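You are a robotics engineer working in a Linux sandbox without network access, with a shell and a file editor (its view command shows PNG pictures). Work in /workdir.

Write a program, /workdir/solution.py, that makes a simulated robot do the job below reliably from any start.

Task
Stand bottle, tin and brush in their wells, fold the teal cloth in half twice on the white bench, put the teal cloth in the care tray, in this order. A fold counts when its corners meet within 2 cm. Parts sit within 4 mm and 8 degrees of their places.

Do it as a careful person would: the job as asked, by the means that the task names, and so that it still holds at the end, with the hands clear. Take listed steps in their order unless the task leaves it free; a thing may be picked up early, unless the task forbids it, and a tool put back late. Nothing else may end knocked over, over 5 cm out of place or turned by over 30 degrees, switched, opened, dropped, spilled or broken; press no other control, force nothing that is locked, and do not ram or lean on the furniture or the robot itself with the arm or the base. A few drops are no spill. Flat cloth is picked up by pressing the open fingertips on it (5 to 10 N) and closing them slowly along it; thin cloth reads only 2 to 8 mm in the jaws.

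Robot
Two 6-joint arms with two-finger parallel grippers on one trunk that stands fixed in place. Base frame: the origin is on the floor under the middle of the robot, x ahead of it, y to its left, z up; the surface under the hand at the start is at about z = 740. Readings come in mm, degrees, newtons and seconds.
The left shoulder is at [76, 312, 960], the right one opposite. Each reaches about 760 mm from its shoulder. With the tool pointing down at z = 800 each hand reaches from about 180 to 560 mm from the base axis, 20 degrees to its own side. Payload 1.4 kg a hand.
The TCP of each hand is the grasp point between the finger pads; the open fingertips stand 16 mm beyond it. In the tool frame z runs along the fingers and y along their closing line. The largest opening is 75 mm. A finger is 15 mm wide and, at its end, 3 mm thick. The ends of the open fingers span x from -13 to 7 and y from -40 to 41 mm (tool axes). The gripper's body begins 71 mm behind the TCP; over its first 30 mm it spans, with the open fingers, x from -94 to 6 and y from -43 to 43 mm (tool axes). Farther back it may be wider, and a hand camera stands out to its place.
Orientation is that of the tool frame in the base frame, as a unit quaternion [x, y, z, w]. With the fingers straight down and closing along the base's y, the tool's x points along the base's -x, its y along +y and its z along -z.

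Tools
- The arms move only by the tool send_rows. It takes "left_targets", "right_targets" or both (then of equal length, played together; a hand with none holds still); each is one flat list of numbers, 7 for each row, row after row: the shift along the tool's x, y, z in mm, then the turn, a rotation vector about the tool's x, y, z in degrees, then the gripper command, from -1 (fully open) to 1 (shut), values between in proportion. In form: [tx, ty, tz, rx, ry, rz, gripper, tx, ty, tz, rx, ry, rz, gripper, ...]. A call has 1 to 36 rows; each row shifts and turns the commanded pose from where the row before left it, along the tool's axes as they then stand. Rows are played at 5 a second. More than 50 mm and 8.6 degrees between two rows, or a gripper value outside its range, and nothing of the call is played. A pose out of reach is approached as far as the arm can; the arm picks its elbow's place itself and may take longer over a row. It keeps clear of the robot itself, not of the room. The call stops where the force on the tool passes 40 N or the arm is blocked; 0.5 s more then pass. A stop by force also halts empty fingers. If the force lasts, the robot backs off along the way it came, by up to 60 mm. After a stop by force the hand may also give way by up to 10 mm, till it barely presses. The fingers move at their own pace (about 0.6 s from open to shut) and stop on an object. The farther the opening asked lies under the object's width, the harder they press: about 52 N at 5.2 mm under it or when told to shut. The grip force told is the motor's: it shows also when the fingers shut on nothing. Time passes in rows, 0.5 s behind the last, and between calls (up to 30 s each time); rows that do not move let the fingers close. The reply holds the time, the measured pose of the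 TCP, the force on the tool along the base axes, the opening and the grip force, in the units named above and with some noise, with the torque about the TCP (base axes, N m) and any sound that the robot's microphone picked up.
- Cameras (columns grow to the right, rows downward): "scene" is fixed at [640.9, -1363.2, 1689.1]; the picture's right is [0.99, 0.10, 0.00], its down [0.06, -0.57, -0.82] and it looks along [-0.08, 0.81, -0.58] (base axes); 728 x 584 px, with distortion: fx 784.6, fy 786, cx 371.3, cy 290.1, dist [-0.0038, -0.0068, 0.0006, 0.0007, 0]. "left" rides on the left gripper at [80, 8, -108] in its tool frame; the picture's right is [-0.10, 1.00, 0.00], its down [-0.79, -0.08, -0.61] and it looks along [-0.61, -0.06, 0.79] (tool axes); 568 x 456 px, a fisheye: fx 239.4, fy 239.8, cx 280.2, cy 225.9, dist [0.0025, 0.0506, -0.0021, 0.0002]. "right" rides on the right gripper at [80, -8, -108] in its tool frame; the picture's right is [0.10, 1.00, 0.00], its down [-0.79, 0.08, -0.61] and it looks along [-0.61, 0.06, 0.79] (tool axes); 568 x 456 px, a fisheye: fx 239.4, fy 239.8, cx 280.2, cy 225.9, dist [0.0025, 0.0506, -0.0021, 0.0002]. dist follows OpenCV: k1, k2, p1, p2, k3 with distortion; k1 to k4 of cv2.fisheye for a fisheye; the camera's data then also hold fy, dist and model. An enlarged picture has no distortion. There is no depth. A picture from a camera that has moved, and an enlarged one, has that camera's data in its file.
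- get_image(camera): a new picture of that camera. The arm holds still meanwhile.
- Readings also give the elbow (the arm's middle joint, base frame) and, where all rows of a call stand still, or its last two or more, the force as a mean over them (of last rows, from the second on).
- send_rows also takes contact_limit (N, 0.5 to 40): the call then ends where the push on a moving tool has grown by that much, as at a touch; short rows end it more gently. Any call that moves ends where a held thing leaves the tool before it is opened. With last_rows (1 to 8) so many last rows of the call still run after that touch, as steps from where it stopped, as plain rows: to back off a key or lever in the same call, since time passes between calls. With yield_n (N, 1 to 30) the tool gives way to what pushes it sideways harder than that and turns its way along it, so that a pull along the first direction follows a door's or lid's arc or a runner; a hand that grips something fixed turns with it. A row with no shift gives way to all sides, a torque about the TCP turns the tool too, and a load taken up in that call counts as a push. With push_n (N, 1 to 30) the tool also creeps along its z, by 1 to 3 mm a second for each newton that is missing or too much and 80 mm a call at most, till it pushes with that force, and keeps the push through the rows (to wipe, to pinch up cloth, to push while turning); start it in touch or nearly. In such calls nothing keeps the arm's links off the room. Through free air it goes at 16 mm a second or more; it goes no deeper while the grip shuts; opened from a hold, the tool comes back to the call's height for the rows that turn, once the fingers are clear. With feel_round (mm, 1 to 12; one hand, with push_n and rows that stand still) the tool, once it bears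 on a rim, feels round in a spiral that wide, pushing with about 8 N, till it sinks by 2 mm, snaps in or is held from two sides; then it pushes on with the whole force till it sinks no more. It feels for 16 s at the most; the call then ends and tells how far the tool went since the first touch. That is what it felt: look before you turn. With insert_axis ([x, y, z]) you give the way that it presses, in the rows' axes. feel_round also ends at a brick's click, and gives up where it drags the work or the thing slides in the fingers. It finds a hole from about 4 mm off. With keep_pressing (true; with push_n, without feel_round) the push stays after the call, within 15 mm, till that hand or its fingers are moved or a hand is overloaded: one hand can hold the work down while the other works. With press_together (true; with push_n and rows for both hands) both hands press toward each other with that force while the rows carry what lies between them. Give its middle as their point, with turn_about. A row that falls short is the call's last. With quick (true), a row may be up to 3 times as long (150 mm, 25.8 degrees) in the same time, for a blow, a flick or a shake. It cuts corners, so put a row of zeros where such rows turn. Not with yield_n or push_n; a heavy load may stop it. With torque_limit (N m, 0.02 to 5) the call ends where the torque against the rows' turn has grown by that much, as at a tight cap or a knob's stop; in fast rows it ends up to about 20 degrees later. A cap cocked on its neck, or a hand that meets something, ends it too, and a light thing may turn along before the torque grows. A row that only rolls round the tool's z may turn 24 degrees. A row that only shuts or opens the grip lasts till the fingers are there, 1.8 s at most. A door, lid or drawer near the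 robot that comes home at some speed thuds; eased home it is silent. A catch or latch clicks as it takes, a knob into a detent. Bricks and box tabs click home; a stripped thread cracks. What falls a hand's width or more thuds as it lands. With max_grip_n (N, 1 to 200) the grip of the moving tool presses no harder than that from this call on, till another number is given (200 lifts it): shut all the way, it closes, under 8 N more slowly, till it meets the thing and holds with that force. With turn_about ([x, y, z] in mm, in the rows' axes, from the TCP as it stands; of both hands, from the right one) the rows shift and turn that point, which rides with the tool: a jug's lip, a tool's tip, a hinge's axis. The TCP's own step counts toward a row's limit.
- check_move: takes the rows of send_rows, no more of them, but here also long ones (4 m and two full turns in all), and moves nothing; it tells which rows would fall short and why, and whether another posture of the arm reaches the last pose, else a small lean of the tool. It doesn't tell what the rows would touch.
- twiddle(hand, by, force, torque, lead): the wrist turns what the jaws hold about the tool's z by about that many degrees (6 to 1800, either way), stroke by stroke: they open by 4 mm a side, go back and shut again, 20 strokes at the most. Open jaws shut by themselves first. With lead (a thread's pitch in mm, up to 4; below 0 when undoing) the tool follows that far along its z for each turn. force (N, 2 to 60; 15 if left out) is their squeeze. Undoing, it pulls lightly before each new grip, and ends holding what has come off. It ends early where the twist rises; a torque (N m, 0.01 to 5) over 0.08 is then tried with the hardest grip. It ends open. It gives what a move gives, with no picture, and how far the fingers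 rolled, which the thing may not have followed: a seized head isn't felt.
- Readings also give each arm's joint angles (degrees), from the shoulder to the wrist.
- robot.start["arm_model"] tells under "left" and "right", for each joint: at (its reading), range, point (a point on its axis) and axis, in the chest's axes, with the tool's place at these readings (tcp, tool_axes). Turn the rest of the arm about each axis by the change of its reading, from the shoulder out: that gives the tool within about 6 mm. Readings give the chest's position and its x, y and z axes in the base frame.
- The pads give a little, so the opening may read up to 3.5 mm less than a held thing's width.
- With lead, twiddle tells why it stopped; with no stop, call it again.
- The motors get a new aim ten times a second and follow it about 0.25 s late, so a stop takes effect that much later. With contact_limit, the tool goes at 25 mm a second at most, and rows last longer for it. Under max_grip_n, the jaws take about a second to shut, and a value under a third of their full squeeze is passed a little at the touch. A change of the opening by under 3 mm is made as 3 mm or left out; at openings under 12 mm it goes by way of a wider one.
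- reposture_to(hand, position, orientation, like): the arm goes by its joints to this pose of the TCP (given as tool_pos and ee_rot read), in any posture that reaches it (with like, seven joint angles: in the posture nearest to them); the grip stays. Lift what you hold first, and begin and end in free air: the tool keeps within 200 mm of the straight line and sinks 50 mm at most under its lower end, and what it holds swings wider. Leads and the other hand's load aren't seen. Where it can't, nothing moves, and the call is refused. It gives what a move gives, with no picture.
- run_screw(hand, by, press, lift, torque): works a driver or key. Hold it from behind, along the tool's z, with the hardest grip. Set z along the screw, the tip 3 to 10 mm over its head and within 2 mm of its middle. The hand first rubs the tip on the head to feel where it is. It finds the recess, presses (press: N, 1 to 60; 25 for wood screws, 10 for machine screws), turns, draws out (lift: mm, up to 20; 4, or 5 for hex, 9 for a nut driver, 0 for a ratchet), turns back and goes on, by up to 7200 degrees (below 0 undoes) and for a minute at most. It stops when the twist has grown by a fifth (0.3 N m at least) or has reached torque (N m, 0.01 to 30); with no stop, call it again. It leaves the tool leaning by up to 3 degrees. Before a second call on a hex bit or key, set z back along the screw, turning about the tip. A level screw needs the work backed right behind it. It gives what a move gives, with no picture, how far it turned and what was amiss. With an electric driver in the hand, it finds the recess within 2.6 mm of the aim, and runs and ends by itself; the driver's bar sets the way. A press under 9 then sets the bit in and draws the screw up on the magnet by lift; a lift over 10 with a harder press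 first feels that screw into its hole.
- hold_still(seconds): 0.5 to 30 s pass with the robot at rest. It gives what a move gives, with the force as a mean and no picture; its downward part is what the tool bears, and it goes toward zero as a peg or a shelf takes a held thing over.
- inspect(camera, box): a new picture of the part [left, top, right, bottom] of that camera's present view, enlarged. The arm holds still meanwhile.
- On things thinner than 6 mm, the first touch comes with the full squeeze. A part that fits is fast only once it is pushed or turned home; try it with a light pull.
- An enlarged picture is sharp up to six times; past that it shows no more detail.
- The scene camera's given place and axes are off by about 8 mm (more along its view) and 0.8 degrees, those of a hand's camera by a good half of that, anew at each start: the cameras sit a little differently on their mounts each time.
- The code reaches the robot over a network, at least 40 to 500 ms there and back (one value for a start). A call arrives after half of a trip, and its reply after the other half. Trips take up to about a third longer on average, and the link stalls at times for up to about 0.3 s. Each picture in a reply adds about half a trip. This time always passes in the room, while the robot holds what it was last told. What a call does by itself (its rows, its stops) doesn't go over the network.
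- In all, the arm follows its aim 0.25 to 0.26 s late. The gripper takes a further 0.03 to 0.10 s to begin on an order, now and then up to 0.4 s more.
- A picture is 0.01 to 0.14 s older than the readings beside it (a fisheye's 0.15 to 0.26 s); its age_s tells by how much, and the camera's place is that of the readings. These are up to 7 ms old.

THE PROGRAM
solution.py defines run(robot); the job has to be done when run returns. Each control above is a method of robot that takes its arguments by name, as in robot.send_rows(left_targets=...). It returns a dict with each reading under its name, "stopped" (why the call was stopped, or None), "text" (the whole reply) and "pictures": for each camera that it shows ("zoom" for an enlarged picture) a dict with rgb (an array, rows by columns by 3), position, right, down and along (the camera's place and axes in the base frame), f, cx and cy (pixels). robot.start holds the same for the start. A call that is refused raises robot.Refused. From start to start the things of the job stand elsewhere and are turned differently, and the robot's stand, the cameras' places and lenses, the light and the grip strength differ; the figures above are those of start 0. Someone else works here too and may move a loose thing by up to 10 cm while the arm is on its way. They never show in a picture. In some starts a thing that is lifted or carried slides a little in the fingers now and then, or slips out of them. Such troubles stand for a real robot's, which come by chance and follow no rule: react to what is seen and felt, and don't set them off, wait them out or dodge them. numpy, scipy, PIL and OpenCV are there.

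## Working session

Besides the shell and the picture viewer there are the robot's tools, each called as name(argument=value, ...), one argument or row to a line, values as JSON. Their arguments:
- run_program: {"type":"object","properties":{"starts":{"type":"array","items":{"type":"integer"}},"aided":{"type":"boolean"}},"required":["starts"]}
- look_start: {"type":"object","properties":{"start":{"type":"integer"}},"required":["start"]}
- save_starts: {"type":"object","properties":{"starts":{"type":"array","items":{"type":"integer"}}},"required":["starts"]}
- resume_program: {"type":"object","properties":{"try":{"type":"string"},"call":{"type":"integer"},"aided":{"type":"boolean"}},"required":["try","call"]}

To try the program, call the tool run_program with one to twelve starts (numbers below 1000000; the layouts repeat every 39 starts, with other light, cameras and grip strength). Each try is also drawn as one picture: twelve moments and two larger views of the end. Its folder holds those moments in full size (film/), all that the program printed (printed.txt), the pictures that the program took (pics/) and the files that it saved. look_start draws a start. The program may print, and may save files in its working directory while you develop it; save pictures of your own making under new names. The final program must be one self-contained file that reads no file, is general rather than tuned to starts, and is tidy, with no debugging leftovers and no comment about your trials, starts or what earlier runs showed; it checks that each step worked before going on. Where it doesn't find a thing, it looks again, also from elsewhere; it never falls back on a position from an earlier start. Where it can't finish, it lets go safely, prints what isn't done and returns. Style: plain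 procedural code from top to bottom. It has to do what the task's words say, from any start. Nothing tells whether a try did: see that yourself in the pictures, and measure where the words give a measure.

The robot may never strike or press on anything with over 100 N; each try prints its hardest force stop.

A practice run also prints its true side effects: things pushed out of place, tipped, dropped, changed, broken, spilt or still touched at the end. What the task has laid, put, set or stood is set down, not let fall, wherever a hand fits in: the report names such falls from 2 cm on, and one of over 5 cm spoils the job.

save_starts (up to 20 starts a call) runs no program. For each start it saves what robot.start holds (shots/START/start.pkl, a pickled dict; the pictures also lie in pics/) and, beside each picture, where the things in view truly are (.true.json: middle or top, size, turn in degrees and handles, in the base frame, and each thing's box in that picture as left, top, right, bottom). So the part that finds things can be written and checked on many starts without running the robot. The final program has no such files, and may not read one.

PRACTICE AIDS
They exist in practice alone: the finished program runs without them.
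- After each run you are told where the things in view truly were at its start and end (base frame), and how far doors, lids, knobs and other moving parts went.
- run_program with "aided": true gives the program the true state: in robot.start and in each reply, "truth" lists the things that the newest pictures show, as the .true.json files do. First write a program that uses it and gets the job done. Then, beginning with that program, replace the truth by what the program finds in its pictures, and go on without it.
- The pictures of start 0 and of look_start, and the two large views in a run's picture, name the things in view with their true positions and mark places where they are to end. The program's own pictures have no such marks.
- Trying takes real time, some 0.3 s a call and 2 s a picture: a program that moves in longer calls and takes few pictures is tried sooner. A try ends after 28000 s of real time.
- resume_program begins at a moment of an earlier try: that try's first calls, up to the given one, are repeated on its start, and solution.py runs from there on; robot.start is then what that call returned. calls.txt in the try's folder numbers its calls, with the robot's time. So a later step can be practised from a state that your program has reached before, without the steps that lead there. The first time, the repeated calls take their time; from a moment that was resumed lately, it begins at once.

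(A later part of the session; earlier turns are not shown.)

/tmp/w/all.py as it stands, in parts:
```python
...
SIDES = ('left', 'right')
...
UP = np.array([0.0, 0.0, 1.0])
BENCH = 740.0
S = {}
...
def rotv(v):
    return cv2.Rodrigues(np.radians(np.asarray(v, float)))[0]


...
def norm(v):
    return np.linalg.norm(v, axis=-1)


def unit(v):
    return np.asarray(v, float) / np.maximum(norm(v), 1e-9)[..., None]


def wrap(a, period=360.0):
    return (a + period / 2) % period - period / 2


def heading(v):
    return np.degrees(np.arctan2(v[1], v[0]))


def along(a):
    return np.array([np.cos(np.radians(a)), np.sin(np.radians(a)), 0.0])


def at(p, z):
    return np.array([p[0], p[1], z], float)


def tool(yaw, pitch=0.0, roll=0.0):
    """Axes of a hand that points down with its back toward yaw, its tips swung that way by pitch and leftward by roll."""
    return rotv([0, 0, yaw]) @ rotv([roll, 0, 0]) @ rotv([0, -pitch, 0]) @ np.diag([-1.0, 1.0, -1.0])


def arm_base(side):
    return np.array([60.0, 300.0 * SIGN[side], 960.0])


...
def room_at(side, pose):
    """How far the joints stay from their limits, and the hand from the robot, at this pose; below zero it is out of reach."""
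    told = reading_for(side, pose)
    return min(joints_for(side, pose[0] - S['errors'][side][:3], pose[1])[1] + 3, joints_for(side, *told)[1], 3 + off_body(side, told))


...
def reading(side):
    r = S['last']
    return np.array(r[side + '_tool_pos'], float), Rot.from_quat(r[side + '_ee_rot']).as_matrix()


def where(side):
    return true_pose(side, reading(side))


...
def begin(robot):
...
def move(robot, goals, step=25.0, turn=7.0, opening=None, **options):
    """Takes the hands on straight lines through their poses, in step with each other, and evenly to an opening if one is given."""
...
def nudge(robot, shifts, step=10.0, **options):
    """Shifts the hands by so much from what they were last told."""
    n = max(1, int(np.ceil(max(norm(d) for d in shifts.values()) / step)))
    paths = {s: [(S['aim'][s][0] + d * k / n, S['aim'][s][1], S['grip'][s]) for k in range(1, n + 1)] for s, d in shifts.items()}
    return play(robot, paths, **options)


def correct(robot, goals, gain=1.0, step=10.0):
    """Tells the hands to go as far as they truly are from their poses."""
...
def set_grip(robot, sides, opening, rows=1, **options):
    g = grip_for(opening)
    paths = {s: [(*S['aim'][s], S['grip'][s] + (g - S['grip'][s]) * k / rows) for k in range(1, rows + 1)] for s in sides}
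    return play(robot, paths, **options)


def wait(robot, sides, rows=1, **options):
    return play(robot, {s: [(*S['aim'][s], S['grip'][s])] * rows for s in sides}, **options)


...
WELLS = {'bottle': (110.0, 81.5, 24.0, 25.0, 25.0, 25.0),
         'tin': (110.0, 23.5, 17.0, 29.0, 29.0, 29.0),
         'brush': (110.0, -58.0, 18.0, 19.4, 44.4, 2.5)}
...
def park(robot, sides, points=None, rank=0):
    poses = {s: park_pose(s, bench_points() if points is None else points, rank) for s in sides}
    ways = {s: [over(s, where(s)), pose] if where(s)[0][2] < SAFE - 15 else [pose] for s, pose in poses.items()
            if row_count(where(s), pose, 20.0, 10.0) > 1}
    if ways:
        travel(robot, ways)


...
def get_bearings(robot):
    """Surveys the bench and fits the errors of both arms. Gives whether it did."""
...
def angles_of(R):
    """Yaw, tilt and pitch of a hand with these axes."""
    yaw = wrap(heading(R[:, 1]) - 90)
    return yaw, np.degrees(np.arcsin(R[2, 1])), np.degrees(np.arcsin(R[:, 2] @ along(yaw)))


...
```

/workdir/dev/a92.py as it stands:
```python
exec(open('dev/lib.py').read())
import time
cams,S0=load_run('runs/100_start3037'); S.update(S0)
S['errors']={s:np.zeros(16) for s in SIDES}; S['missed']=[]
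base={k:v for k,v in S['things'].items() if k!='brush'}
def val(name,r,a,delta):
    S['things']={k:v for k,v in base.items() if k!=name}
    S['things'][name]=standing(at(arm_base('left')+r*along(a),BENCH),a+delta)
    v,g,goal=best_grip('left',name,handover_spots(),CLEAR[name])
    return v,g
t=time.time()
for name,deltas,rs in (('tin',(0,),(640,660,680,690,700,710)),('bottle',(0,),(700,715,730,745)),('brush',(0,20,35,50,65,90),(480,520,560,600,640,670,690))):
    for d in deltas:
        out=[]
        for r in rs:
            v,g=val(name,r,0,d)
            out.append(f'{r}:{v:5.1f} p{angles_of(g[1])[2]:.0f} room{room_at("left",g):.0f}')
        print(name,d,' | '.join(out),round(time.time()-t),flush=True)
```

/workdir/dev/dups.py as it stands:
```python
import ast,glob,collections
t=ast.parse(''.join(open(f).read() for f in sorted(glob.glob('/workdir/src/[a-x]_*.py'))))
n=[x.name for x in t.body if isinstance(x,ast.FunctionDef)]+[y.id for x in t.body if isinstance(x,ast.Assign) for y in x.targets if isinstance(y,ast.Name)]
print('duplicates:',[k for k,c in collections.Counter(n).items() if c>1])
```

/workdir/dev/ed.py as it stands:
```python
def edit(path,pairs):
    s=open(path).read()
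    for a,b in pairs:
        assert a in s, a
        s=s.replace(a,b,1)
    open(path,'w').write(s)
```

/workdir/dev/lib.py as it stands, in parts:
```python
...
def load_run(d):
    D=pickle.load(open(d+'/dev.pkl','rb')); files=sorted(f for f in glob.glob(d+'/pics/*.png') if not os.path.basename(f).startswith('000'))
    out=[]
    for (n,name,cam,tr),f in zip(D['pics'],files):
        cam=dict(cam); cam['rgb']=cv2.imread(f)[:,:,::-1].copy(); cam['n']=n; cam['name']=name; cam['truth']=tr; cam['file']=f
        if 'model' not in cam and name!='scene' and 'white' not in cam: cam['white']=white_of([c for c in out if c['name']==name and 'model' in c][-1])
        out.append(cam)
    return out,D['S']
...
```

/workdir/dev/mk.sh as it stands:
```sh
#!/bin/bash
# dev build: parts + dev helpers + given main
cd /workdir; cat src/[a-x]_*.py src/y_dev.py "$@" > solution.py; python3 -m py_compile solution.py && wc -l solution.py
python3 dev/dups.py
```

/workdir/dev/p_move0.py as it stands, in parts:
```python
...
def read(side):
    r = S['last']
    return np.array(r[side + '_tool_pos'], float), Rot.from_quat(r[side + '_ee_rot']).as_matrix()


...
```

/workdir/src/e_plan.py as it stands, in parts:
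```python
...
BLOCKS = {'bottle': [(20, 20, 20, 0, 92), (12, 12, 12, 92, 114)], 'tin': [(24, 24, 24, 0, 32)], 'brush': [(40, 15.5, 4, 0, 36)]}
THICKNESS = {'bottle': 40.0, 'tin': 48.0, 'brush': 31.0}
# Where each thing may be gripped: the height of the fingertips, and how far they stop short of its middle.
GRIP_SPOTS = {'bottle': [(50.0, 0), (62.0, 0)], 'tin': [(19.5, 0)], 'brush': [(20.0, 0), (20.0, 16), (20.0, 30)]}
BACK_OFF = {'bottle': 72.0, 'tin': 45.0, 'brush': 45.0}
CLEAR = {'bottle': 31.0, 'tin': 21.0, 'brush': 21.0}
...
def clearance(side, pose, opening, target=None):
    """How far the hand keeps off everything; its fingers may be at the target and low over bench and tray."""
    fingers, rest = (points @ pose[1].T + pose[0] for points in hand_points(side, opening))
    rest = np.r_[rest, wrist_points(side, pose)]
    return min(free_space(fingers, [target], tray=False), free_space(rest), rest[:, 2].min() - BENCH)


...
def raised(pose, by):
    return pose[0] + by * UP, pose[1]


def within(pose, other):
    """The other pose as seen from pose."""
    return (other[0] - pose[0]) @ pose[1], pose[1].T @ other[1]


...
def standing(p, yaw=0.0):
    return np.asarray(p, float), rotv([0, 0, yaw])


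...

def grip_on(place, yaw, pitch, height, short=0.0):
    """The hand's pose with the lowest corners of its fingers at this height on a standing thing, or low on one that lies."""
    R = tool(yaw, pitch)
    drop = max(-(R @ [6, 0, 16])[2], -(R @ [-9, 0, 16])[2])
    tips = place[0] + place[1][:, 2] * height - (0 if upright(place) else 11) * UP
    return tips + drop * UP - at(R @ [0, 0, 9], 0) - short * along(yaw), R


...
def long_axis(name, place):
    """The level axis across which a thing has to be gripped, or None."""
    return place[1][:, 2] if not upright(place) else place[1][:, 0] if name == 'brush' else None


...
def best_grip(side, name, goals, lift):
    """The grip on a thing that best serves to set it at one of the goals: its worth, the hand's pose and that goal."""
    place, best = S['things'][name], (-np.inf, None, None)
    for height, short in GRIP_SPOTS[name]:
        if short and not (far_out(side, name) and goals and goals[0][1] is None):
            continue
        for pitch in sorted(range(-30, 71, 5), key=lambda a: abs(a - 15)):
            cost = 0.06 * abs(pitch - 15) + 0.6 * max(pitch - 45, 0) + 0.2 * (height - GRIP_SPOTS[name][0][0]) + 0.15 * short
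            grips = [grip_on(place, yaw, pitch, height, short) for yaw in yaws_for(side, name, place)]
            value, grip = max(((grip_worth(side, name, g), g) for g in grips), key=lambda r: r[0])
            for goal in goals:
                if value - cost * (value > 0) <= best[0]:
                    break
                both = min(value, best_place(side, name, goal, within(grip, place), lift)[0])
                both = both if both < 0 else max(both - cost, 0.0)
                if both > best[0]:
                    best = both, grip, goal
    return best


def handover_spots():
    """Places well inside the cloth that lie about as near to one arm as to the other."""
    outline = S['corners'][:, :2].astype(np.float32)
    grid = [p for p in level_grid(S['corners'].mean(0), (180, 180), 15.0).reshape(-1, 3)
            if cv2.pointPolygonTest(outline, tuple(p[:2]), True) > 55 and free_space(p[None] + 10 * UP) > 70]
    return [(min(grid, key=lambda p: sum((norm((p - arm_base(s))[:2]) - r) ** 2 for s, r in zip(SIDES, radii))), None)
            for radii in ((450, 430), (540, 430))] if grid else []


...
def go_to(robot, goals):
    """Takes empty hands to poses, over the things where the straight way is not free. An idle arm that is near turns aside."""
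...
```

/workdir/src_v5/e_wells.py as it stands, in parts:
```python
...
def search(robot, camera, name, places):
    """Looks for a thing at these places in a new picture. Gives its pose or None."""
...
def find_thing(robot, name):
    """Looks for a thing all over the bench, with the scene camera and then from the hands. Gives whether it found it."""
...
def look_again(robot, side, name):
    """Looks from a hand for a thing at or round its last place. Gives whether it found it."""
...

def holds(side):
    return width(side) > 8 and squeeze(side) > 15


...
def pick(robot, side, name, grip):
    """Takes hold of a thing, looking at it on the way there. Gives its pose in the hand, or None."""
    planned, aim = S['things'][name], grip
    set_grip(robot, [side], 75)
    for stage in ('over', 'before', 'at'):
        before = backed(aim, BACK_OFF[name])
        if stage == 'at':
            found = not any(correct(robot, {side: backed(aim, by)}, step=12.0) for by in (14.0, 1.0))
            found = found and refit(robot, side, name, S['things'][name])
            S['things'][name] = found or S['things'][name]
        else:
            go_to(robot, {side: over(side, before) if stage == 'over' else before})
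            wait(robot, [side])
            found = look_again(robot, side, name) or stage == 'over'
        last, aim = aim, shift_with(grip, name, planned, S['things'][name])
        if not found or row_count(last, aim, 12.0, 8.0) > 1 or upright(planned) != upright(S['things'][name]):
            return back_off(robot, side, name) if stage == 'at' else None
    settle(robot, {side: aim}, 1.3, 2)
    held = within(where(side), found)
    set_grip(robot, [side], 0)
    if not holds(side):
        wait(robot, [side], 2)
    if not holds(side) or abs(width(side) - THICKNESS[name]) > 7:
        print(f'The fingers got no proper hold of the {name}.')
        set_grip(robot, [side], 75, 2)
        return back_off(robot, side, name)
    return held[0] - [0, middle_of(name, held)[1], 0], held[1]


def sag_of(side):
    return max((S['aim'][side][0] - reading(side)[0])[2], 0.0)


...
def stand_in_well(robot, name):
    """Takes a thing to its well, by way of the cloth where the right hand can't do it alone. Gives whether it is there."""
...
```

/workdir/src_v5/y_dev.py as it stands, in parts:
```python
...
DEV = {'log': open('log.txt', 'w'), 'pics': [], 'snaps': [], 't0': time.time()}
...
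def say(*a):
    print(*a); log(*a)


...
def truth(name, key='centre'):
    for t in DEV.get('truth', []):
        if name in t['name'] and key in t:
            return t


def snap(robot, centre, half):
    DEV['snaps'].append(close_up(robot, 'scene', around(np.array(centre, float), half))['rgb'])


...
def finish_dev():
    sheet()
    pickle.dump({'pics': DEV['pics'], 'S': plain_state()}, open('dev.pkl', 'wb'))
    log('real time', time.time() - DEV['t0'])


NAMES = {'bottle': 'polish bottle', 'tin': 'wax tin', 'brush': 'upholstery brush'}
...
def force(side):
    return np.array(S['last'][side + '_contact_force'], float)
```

```bash
cd /workdir && python3 - <<'EOF'
import sys; sys.path.insert(0,'dev'); from ed import edit
edit('src/e_plan.py',[
("""# Where each thing may be gripped: the height of the fingertips, and how far they stop short of its middle.
GRIP_SPOTS = {'bottle': [(50.0, 0), (62.0, 0)], 'tin': [(19.5, 0)], 'brush': [(20.0, 0), (20.0, 16), (20.0, 30)]}
""","""# How each thing may be gripped: the height of the fingertips, how far they stop short of its middle, and how askew they come.
GRIPS = {'bottle': [(50.0, 0, 0), (62.0, 0, 0)], 'tin': [(19.5, 0, 0)],
         'brush': [(20.0, 0, 0), (20.0, 16, 0), (20.0, 30, 0), (20.0, 27, -22), (20.0, 27, 22)]}
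"""),
("def grip_on(place, yaw, pitch, height, short=0.0):","def grip_on(place, yaw, pitch, height, short=0.0, skew=0.0):"),
("""    R = tool(yaw, pitch)
    drop""","""    R = tool(yaw + skew, pitch)
    drop"""),
("for height, short in GRIP_SPOTS[name]:","for height, short, skew in GRIPS[name]:"),
("0.2 * (height - GRIP_SPOTS[name][0][0]) + 0.15 * short","0.2 * (height - GRIPS[name][0][0]) + 0.15 * short + 0.3 * abs(skew)"),
("grip_on(place, yaw, pitch, height, short) for","grip_on(place, yaw, pitch, height, short, skew) for"),
])
edit('src/e_wells.py',[
("""def holds(side):
""","""def squared(hand, name, place):
    \"\"\"The pose of a thing once the closing fingers have turned it along their pads.\"\"\"
    axis, pads = long_axis(name, place), hand[0] + 9 * hand[1][:, 2]
    turn = rotv([0, 0, 0 if axis is None else wrap(heading(hand[1][:, 1]) + 90 - heading(axis), 180)])
    return pads + turn @ (place[0] - pads), turn @ place[1]


def holds(side):
"""),
("    held = within(where(side), found)\n","    held = within(where(side), squared(where(side), name, found))\n"),
])
EOF
sed -i "s/('brush',(0,20,35,50,65,90),(480,520,560,600,640,670,690))/('brush',(0,20,35,50,65,90),(530,560,600,640,690,715,735))/; s/('tin',(0,),(640,660,680,690,700,710)),('bottle',(0,),(700,715,730,745)),//; s/(530,560,600,640,690,715,735)))/(530,560,600,640,690,715,735)),)/" dev/a92.py; python3 dev/a92.py 2>&1 | sed 's/  */ /g'
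```

```text
brush 0 530: 24.4 p20 room19 | 560: 24.1 p25 room16 | 600: 23.5 p35 room17 | 640: 22.9 p45 room17 | 690: 16.8 p45 room10 | 715: 11.4 p50 room7 | 735: 0.0 p55 room5 12
brush 20 530: 24.4 p20 room18 | 560: 24.1 p25 room15 | 600: 23.5 p35 room15 | 640: 22.9 p45 room14 | 690: 14.6 p50 room12 | 715: 3.5 p50 room5 | 735: -8.7 p60 room6 23
brush 35 530: 24.4 p20 room16 | 560: 23.8 p30 room18 | 600: 23.2 p40 room16 | 640: 19.3 p50 room13 | 690: 8.4 p50 room12 | 715: 0.0 p55 room9 | 735: -8.7 p60 room6 34
brush 50 530: 23.9 p25 room18 | 560: 23.4 p35 room17 | 600: 21.1 p45 room12 | 640: 12.1 p45 room16 | 690: 0.4 p50 room2 | 715: -8.7 p60 room4 | 735:-32.5 p70 room4 44
brush 65 530: 23.2 p30 room16 | 560: 20.9 p45 room13 | 600: 12.5 p40 room14 | 640: 5.9 p50 room10 | 690:-20.7 p65 room2 | 715:-64.7 p70 room-15 | 735:-80.3 p70 room-30 58
brush 90 530: 11.7 p40 room15 | 560: 8.0 p-30 room12 | 600:-68.1 p70 room-18 | 640:-96.9 p70 room-47 | 690:-136.3 p70 room-86 | 715:-157.5 p70 room-107 | 735:-175.1 p70 room-125 76
```

```bash
cd /workdir && python3 - <<'EOF'
import sys; sys.path.insert(0,'dev'); from ed import edit
edit('src/e_plan.py',[
("""def handover_spots():
""","""def tips_on_top(side, name):
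    \"\"\"The pose in which shut fingertips rest on the middle of a thing's top, with the camera rolled aside to keep it off the bench.\"\"\"
    top = S['things'][name][0] + BLOCKS[name][-1][4] * UP
    turns = [tool(heading(top - arm_base(side)) + yaw, pitch) @ rotv([0, 0, roll])
             for pitch in (50, 56, 62, 67) for yaw in (-12, 0, 12) for roll in (-90, 90)]
    return max(((top + 3 * UP - R @ [0, 0, 16], R) for R in turns), key=lambda pose: min(room_at(side, pose), clearance(side, pose, 0, name)))


def handover_spots():
"""),
])
edit('src/e_wells.py',[
("""def sag_of(side):
""","""def draw_nearer(robot, side, name, by=70):
    \"\"\"Slides a thing that stands too far out for a grip toward the arm, with the fingertips pressed on its top.\"\"\"
    planned, pose = S['things'][name], tips_on_top(side, name)
    inward = unit(at(arm_base(side) - pose[0], 0))
    park(robot, [s for s in SIDES if s != side])
    set_grip(robot, [side], 0)
    go_to(robot, {side: (pose[0] + 45 * inward + 30 * UP, pose[1])})
    wait(robot, [side])
    if look_again(robot, side, name) and norm(S['things'][name][0] - planned[0]) < 15:
        pose = pose[0] + at(S['things'][name][0] - planned[0], 0), pose[1]
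        for height in (16, 8):
            move(robot, {side: raised(pose, height)}, step=6) if height == 16 else correct(robot, {side: raised(pose, height)}, step=4.0)
        dev_drag(robot, side, name, 'over')  #DEV
        correct(robot, {side: raised(pose, -6)}, step=4.0)
        dev_drag(robot, side, name, 'pressed')  #DEV
        for k in range(3):
            nudge(robot, {side: by / 3 * inward}, step=6.0)
            dev_drag(robot, side, name, 'drawn')  #DEV
        nudge(robot, {side: 35 * UP})
    set_grip(robot, [side], 75)


def sag_of(side):
"""),
])
EOF
cat >> src/y_dev.py <<'EOF'


def dev_drag(robot, side, name, tag):
    snap(robot, S['things'][name][0] + [-30, 0, 30], 90)
    t = truth(NAMES[name])
    say(tag, t['centre'], t['tilt'], 'tips', where(side)[0] + 16 * where(side)[1][:, 2], 'd', reading(side)[0] - S['aim'][side][0], 'F', force(side), 'room %.0f' % room_at(side, where(side)))
EOF
cat > dev/m44.py <<'EOF'


def run(robot):
    try:
        begin(robot)
        get_bearings(robot)
        for name in WELLS:
            find_thing(robot, name)
        say('errors', S['errors']['left'][:3], S['things']['tin'][0], truth('wax tin')['centre'])
        for by in (-40, -35, 70):
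            draw_nearer(robot, 'left', 'tin', by)
            find_thing(robot, 'tin')
            say('now', S['things']['tin'][0], truth('wax tin')['centre'], norm((S['things']['tin'][0] - arm_base('left') - S['errors']['left'][:3])[:2]))
    finally:
        finish_dev()
EOF
dev/mk.sh dev/m44.py
```

```text
2520 solution.py
duplicates: []
```

run_program(
  starts=[38],
  aided=true,
)

```text
start 38: the program ran to its end; ended at 135 s after 107 calls; force stops 0; side effects: none; picture: runs/101_start38/film.png
truly, at the start (base frame, mm): polish bottle middle [377.0, 232.0, 797.0], turned -61.0 degrees; wax tin middle [712.0, 150.0, 756.0], turned 19.0 degrees; upholstery brush middle [538.0, 304.0, 758.0], turned -164.0 degrees; teal cloth middle [458.0, 11.0, 741.0], its own corners [[269.0, 175.0, 741.0], [297.0, -167.0, 741.0], [637.0, -147.0, 741.0], [610.0, 195.0, 741.0]], 100% lying open; white bench top [595.0, -15.0, 740.0], turned -90.0 degrees; care tray top [411.0, -325.0, 744.0], turned -90.0 degrees; care tray middle [445.0, -325.0, 752.0], turned -90.0 degrees
truly, at the end (base frame, mm): polish bottle middle [377.0, 232.0, 797.0], turned -61.0 degrees; wax tin middle [710.0, 151.0, 756.0], turned 18.0 degrees; upholstery brush middle [538.0, 304.0, 758.0], turned -164.0 degrees; teal cloth middle [458.0, 11.0, 741.0], its own corners [[269.0, 175.0, 741.0], [297.0, -167.0, 741.0], [637.0, -147.0, 741.0], [610.0, 195.0, 741.0]], 100% lying open; white bench top [595.0, -15.0, 740.0], turned -90.0 degrees; care tray top [411.0, -325.0, 744.0], turned -90.0 degrees; care tray middle [445.0, -325.0, 752.0], turned -90.0 degrees
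errors [ 19.4 -15.5  -0.9] [720.2 139.8 739.8] [712.0, 150.0, 756.0]
over [712.0, 150.0, 756.0] 0 tips [716.6 139.7 781.3] d [-0.4  2.1  3. ] F [-2.1  0.5  1.6] room 30
pressed [713.0, 150.0, 756.0] 0 tips [718.9 137.2 771.7] d [0.8 1.  6.1] F [-3.4  1.   1.6] room 30
drawn [713.0, 150.0, 756.0] 0 tips [731.9 133.9 772.3] d [0.7 0.8 6.7] F [-3.4  1.3  1. ] room 28
drawn [714.0, 149.0, 756.0] 0 tips [744.6 131.7 771.1] d [0.4 1.7 5.6] F [-5.1  1.4  1.5] room 25
drawn [714.0, 149.0, 756.0] 0 tips [757.4 127.5 773.3] d [0.1 0.7 7.9] F [-5.1  1.2  1.8] room 22
now [720.6 139.7 739.7] [713.0, 150.0, 756.0] 657.4115829430576
over [713.0, 150.0, 756.0] 0 tips [717.1 139.3 781.3] d [-1.   2.4  3.6] F [-2.4  0.4  1.7] room 30
pressed [713.0, 150.0, 756.0] 0 tips [719.1 138.  771.5] d [0.2 2.8 6.5] F [-3.9  0.9  2.2] room 30
drawn [715.0, 149.0, 756.0] 0 tips [730.6 134.7 771.7] d [0.2 2.3 6.8] F [-3.7  1.1  2.1] room 28
drawn [716.0, 149.0, 756.0] 0 tips [741.5 131.7 771.7] d [-0.2  2.   6.8] F [-5.5  1.9  1.3] room 26
drawn [716.0, 149.0, 756.0] 0 tips [752.5 128.5 770.2] d [-0.5  1.6  5.4] F [-5.8  2.8  1.7] room 23
now [723.6 138.5 739.8] [716.0, 149.0, 756.0] 660.567216315708
over [716.0, 149.0, 756.0] 0 tips [720.4 137.5 779.6] d [-1.8  0.3  0.4] F [-2.3  1.8  1.3] room 30
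pressed [716.0, 149.0, 756.0] 0 tips [721.8 138.3 771.8] d [-1.2  1.3  3.4] F [-1.2  0.6  1.6] room 30
drawn [711.0, 150.0, 756.0] 0 tips [704.1 142.4 772.4] d [ 3.5 -0.1  3.8] F [ 3.8 -0.5 -1.9] room 30
drawn [710.0, 151.0, 756.0] 0 tips [675.6 150.3 761.4] d [-1.6  2.1 -7.2] F [ 3.8 -0.8 -3.1] room 30
drawn [710.0, 151.0, 756.0] 0 tips [652.8 156.8 763.7] d [-1.6  3.2 -5.1] F [ 6.6 -2.3 -5.8] room 30
now [717.5 140.5 739.7] [710.0, 151.0, 756.0] 654.1422638362387
```

```bash
cd /workdir && sed -i 's/raised(pose, -6)}, step=4.0)/raised(pose, -22)}, step=4.0)/' src/e_wells.py && sed -i 's/for by in (-40, -35, 70)/for by in (-45, -40, 70)/' dev/m44.py && dev/mk.sh dev/m44.py
```

```text
2520 solution.py
duplicates: []
```

run_program(
  starts=[38],
  aided=true,
)

```text
start 38: the program ran to its end; ended at 138 s after 107 calls; force stops 0; side effects: none; picture: runs/102_start38/film.png
truly, at the start (base frame, mm): polish bottle middle [377.0, 232.0, 797.0], turned -61.0 degrees; wax tin middle [712.0, 150.0, 756.0], turned 19.0 degrees; upholstery brush middle [538.0, 304.0, 758.0], turned -164.0 degrees; teal cloth middle [458.0, 11.0, 741.0], its own corners [[269.0, 175.0, 741.0], [297.0, -167.0, 741.0], [637.0, -147.0, 741.0], [610.0, 195.0, 741.0]], 100% lying open; white bench top [595.0, -15.0, 740.0], turned -90.0 degrees; care tray top [411.0, -325.0, 744.0], turned -90.0 degrees; care tray middle [445.0, -325.0, 752.0], turned -90.0 degrees
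truly, at the end (base frame, mm): polish bottle middle [377.0, 232.0, 797.0], turned -61.0 degrees; wax tin middle [737.0, 142.0, 756.0], turned 19.0 degrees; upholstery brush middle [538.0, 304.0, 758.0], turned -164.0 degrees; teal cloth middle [458.0, 11.0, 741.0], its own corners [[269.0, 175.0, 741.0], [297.0, -167.0, 741.0], [637.0, -147.0, 741.0], [610.0, 195.0, 741.0]], 100% lying open; white bench top [595.0, -15.0, 740.0], turned -90.0 degrees; care tray top [411.0, -325.0, 744.0], turned -90.0 degrees; care tray middle [445.0, -325.0, 752.0], turned -90.0 degrees
errors [ 19.6 -15.6  -0.7] [720.2 139.8 739.8] [712.0, 150.0, 756.0]
over [712.0, 150.0, 756.0] 0 tips [716.3 137.9 782.5] d [-0.5  2.9  4.2] F [-3.   1.   0.8] room 30
pressed [714.0, 149.0, 756.0] 0 tips [726.4 131.8 771.1] d [ 7.4 -1.8 22.3] F [ 1.  -0.1  2.7] room 29
drawn [717.0, 148.0, 756.0] 0 tips [741.  127.7 771.1] d [ 7.3 -2.3 22.4] F [-4.3  2.4  3. ] room 26
drawn [722.0, 147.0, 759.0] 9 tips [754.4 126.1 769.8] d [ 6.2 -0.3 21.2] F [-9.4  2.   4.4] room 23
drawn [737.0, 143.0, 759.0] 9 tips [769.  121.2 770. ] d [ 6.3 -1.8 21.6] F [-5.8  2.   3.2] room 20
now [740.4 133.2 739.9] [732.0, 144.0, 756.0] 677.8824153896145
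over [732.0, 144.0, 756.0] 0 tips [737.4 132.2 783.2] d [0.7 2.  5.1] F [-0.6  0.6  0.6] room 27
pressed [734.0, 143.0, 756.0] 0 tips [745.6 128.3 771. ] d [ 7.6 -0.1 23. ] F [-1.7  0.1  2.8] room 25
drawn [739.0, 142.0, 756.0] 0 tips [758.1 124.3 771. ] d [ 7.1 -0.9 23.1] F [-3.9  1.5  3.2] room 22
drawn [741.0, 141.0, 757.0] 4 tips [770.1 121.4 770.6] d [ 6.1 -0.6 22.8] F [-11.6   4.5   5.9] room 19
drawn [750.0, 138.0, 759.0] 9 tips [782.6 118.5 770.3] d [ 5.6 -0.4 22.5] F [-5.7  2.8  3. ] room 16
now [752.9 129.3 739.7] [745.0, 139.0, 756.0] 690.9887857630572
over [745.0, 139.0, 756.0] 0 tips [751.  127.4 780.2] d [-0.2  0.7  2.4] F [1.  0.7 0.6] room 25
pressed [747.0, 139.0, 756.0] 0 tips [758.  124.4 771.2] d [ 6.2 -1.5 20.7] F [-3.1  1.4  3.3] room 23
drawn [740.0, 141.0, 756.0] 0 tips [738.7 128.9 771.8] d [ 9.3 -2.5 20.9] F [ 3.4 -0.2 -0.6] room 28
drawn [732.0, 143.0, 761.0] 15 tips [715.8 135.8 771.7] d [ 9.1 -1.3 20.7] F [ 7.4 -0.4 -5.1] room 30
drawn [737.0, 142.0, 756.0] 0 tips [682.2 146.  746.8] d [-0.3  2.8 -3.9] F [ 1.8 -0.3 -2.1] room 30
now [744.7 131.2 739.9] [737.0, 142.0, 756.0] 682.609407938028
```

```bash
cd /workdir && python3 - <<'EOF'
import re
s=open('src/e_plan.py').read(); a=s.index('def tips_on_top'); b=s.index('def handover_spots'); s=s[:a]+s[b:]
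s=s.replace("""GRIPS = {'bottle': [(50.0, 0, 0), (62.0, 0, 0)], 'tin': [(19.5, 0, 0)],
""","""GRIPS = {'bottle': [(50.0, 0, 0), (62.0, 0, 0)],
         'tin': [(19.5, 0, 0), (19.5, 6, 0), (23.0, 11, 0), (23.0, 17, 0)],
""")
s=s.replace("for pitch in sorted(range(-30, 71, 5), key=lambda a: abs(a - 15)):","for pitch in sorted([*range(-30, 51, 5), 54, 57, 60, 65, 70], key=lambda a: abs(a - 15)):")
s=s.replace("0.15 * short + 0.3 * abs(skew)","6 * short / BLOCKS[name][0][0] + 0.3 * abs(skew)")
open('src/e_plan.py','w').write(s)
s=open('src/e_wells.py').read(); a=s.index('def draw_nearer'); b=s.index('def sag_of'); s=s[:a]+s[b:]; open('src/e_wells.py','w').write(s)
EOF
cat > dev/a93.py <<'EOF'
exec(open('dev/lib.py').read())
import time
cams,S0=load_run('runs/100_start3037'); S.update(S0)
S['errors']={s:np.zeros(16) for s in SIDES}; S['missed']=[]
base={k:v for k,v in S['things'].items() if k!='brush'}
for name,d,rs in (('tin',0,(600,660,670,680,690,700,710,720,730,740)),('bottle',0,(700,715,730)),('brush',20,(660,690,715,735))):
  for r in rs:
    t=time.time()
    S['things']={k:v for k,v in base.items() if k!=name}
    S['things'][name]=standing(at(arm_base('left')+r*along(0),BENCH),d)
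    v,g,goal=best_grip('left',name,handover_spots(),CLEAR[name])
    print(name,r,'%.1f'%v,np.round(angles_of(g[1])),g[0]+9*g[1][:,2]-S['things'][name][0],'room %.0f gap %.0f'%(room_at('left',g),clearance('left',g,75,name)),'%.1fs'%(time.time()-t))
EOF
python3 dev/a93.py
cat > dev/m45.py <<'EOF'


def shove(robot, name, r):
    """dev: pushes a thing outward with shut fingertips till it stands r from the left arm"""
    base = arm_base('left') + S['errors']['left'][:3]
    for _ in range(2):
        p = S['things'][name][0]
        out = unit(at(p - base, 0))
        if norm((p - base)[:2]) > r - 4: break
        R = tool(heading(out), 50)
        set_grip(robot, ['left'], 22)
        tip = lambda d, z: (at(base + d * out, BENCH + z) - R @ [0, 0, 16], R)
        d0 = norm((p - base)[:2]) - 40
        go_to(robot, {'left': tip(d0, 60)})
        move(robot, {'left': tip(d0, 23)}, step=8); correct(robot, {'left': tip(d0, 23)})
        move(robot, {'left': tip(r - 25, 23)}, step=5); correct(robot, {'left': tip(r - 25, 23)}, step=4.0)
        move(robot, {'left': tip(d0, 40)}, step=8)
        set_grip(robot, ['left'], 75)
        find_thing(robot, name)
        say('shoved', truth(NAMES[name])['centre'], 'r', norm((S['things'][name][0] - base)[:2]))
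        break


def run(robot):
    import os, re
    n = int(re.search(r'start(\d+)', os.getcwd()).group(1))
    try:
        begin(robot)
        get_bearings(robot)
        for name in WELLS:
            find_thing(robot, name)
        say('errors', S['errors']['left'][:3])
        name, r = PLAN[n]
        if r: shove(robot, name, r)
        else:
            GRIPS['brush'] = [(20.0, 27, 22)] + [(20.0, 0, 0)]
            global far_out, grip_worth
            far_out = lambda *a: True
            old = grip_worth
            grip_worth = lambda side, name, g: old(side, name, g) - (30 if side == 'left' and abs(wrap(angles_of(g[1])[0] - heading(S['things'][name][1][:, 0]), 180)) < 10 else 0)
        say(name, stand_in_well(robot, name))
        park(robot, SIDES)
    finally:
        finish_dev()


PLAN = {38: ('tin', 728), 32: ('tin', 712), 13: ('brush', 0)}
EOF
dev/mk.sh dev/m45.py
```

```text
tin 600 24.6 [ 0.  0. 35.] [ 0.   0.  28.7] room 17 gap 55 1.8s
tin 660 21.4 [ 0.  0. 45.] [-6.   0.  28.7] room 13 gap 31 1.6s
tin 670 20.1 [ 0.  0. 50.] [ 0.   0.  28.6] room 13 gap 18 1.6s
tin 680 17.6 [ 0.  0. 50.] [-6.   0.  28.6] room 12 gap 18 1.6s
tin 690 14.8 [ 0.  0. 50.] [-6.   0.  28.6] room 8 gap 18 1.5s
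tin 700 11.6 [ 0.  0. 50.] [-17.    0.   32.1] room 8 gap 22 1.7s
tin 710 7.6 [ 0.  0. 50.] [-17.    0.   32.1] room 3 gap 22 1.7s
tin 720 2.7 [ 0.  0. 54.] [-17.   0.  32.] room 5 gap 12 1.7s
tin 730 -5.7 [-15.   0.  60.] [-10.6   2.8  31.7] room 1 gap -3 1.7s
tin 740 -5.7 [ 0.  0. 60.] [-17.    0.   31.7] room 3 gap -3 1.8s
bottle 700 13.8 [ 0.  0. 60.] [ 0.   0.  58.7] room 14 gap 24 1.1s
bottle 715 9.7 [ 0.  0. 60.] [ 0.   0.  58.7] room 8 gap 24 1.1s
bottle 730 3.6 [ 0.  0. 65.] [ 0.   0.  70.4] room 7 gap 24 1.2s
brush 660 19.9 [20.  0. 45.] [-15.   -5.5  29.2] room 13 gap 31 1.7s
brush 690 14.6 [20.  0. 50.] [-28.2 -10.3  29.1] room 12 gap 19 1.8s
brush 715 3.5 [-2.  0. 50.] [-25.4  -9.2  29.1] room 5 gap 19 2.0s
brush 735 -1.3 [-2.  0. 57.] [-25.4  -9.2  28.8] room 6 gap 2 2.0s
2523 solution.py
duplicates: []
```

run_program(
  starts=[38,32,13],
  aided=true,
)

```text
start 38: the program ran to its end; ended at 164 s after 115 calls; force stops 0; side effects: none; picture: runs/103_start38/film.png
truly, at the start (base frame, mm): polish bottle middle [377.0, 232.0, 797.0], turned -61.0 degrees; wax tin middle [712.0, 150.0, 756.0], turned 19.0 degrees; upholstery brush middle [538.0, 304.0, 758.0], turned -164.0 degrees; teal cloth middle [458.0, 11.0, 741.0], its own corners [[269.0, 175.0, 741.0], [297.0, -167.0, 741.0], [637.0, -147.0, 741.0], [610.0, 195.0, 741.0]], 100% lying open; white bench top [595.0, -15.0, 740.0], turned -90.0 degrees; care tray top [411.0, -325.0, 744.0], turned -90.0 degrees; care tray middle [445.0, -325.0, 752.0], turned -90.0 degrees
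truly, at the end (base frame, mm): polish bottle middle [377.0, 232.0, 797.0], turned -61.0 degrees; wax tin middle [793.0, 139.0, 756.0], turned 29.0 degrees; upholstery brush middle [538.0, 304.0, 758.0], turned -164.0 degrees; teal cloth middle [458.0, 11.0, 741.0], its own corners [[269.0, 175.0, 741.0], [297.0, -167.0, 741.0], [637.0, -147.0, 741.0], [610.0, 195.0, 741.0]], 100% lying open; white bench top [595.0, -15.0, 740.0], turned -90.0 degrees; care tray top [411.0, -325.0, 744.0], turned -90.0 degrees; care tray middle [445.0, -325.0, 752.0], turned -90.0 degrees
errors [ 19.9 -16.   -0.7]
shoved [773.0, 140.0, 756.0] r 717.7830181265489
The fingers got no proper hold of the tin.
The fingers got no proper hold of the tin.
tin False

start 32: the program ran to its end; ended at 331 s after 247 calls; force stops 1, the hardest at 40 N; side effects: none; picture: runs/103_start32/film.png
truly, at the start (base frame, mm): polish bottle middle [495.0, 374.0, 797.0], turned 24.0 degrees; wax tin middle [687.0, 378.0, 756.0], turned -178.0 degrees; upholstery brush middle [445.0, 485.0, 758.0], turned -170.0 degrees; teal cloth middle [541.0, 135.0, 741.0], its own corners [[365.0, 313.0, 741.0], [367.0, -31.0, 741.0], [708.0, -36.0, 741.0], [707.0, 308.0, 741.0]], 100% lying open; white bench top [645.0, 135.0, 740.0], turned -90.0 degrees; care tray top [461.0, -175.0, 744.0], turned -90.0 degrees; care tray middle [495.0, -175.0, 752.0], turned -90.0 degrees
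truly, at the end (base frame, mm): polish bottle middle [437.0, 391.0, 760.0], turned -51.0 degrees; wax tin middle [732.0, 384.0, 756.0], turned -174.0 degrees; upholstery brush middle [445.0, 485.0, 758.0], turned -170.0 degrees; teal cloth middle [541.0, 135.0, 741.0], its own corners [[365.0, 313.0, 741.0], [367.0, -31.0, 741.0], [708.0, -36.0, 741.0], [707.0, 308.0, 741.0]], 100% lying open; white bench top [645.0, 135.0, 740.0], turned -90.0 degrees; care tray top [461.0, -175.0, 744.0], turned -90.0 degrees; care tray middle [495.0, -175.0, 752.0], turned -90.0 degrees
errors [-26.1  -4.3  -2.8]
shoved [732.0, 384.0, 756.0] r 706.1271821708818
tin False

start 13: the program ran to its end; ended at 552 s after 534 calls; force stops 0; side effects: none; picture: runs/103_start13/film.png
truly, at the start (base frame, mm): polish bottle middle [408.0, 389.0, 797.0], turned 58.0 degrees; wax tin middle [569.0, 365.0, 756.0], turned 34.0 degrees; upholstery brush middle [701.0, 131.0, 758.0], turned 0.0 degrees; teal cloth middle [433.0, -13.0, 741.0], its own corners [[236.0, 141.0, 741.0], [281.0, -200.0, 741.0], [621.0, -161.0, 741.0], [575.0, 180.0, 741.0]], 100% lying open; white bench top [545.0, -15.0, 740.0], turned -90.0 degrees; care tray top [361.0, -325.0, 744.0], turned -90.0 degrees; care tray middle [395.0, -325.0, 752.0], turned -90.0 degrees
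truly, at the end (base frame, mm): polish bottle middle [408.0, 389.0, 797.0], turned 58.0 degrees; wax tin middle [569.0, 365.0, 756.0], turned 34.0 degrees; upholstery brush middle [453.0, -88.0, 756.0], turned -31.0 degrees; teal cloth middle [433.0, -13.0, 741.0], its own corners [[236.0, 141.0, 741.0], [281.0, -200.0, 741.0], [621.0, -161.0, 741.0], [575.0, 180.0, 741.0]], 100% lying open; white bench top [545.0, -15.0, 740.0], turned -90.0 degrees; care tray top [361.0, -325.0, 744.0], turned -90.0 degrees; care tray middle [395.0, -325.0, 752.0], turned -90.0 degrees
errors [-11.  -10.   -1.2]
The brush is not in its well yet.
brush False
```

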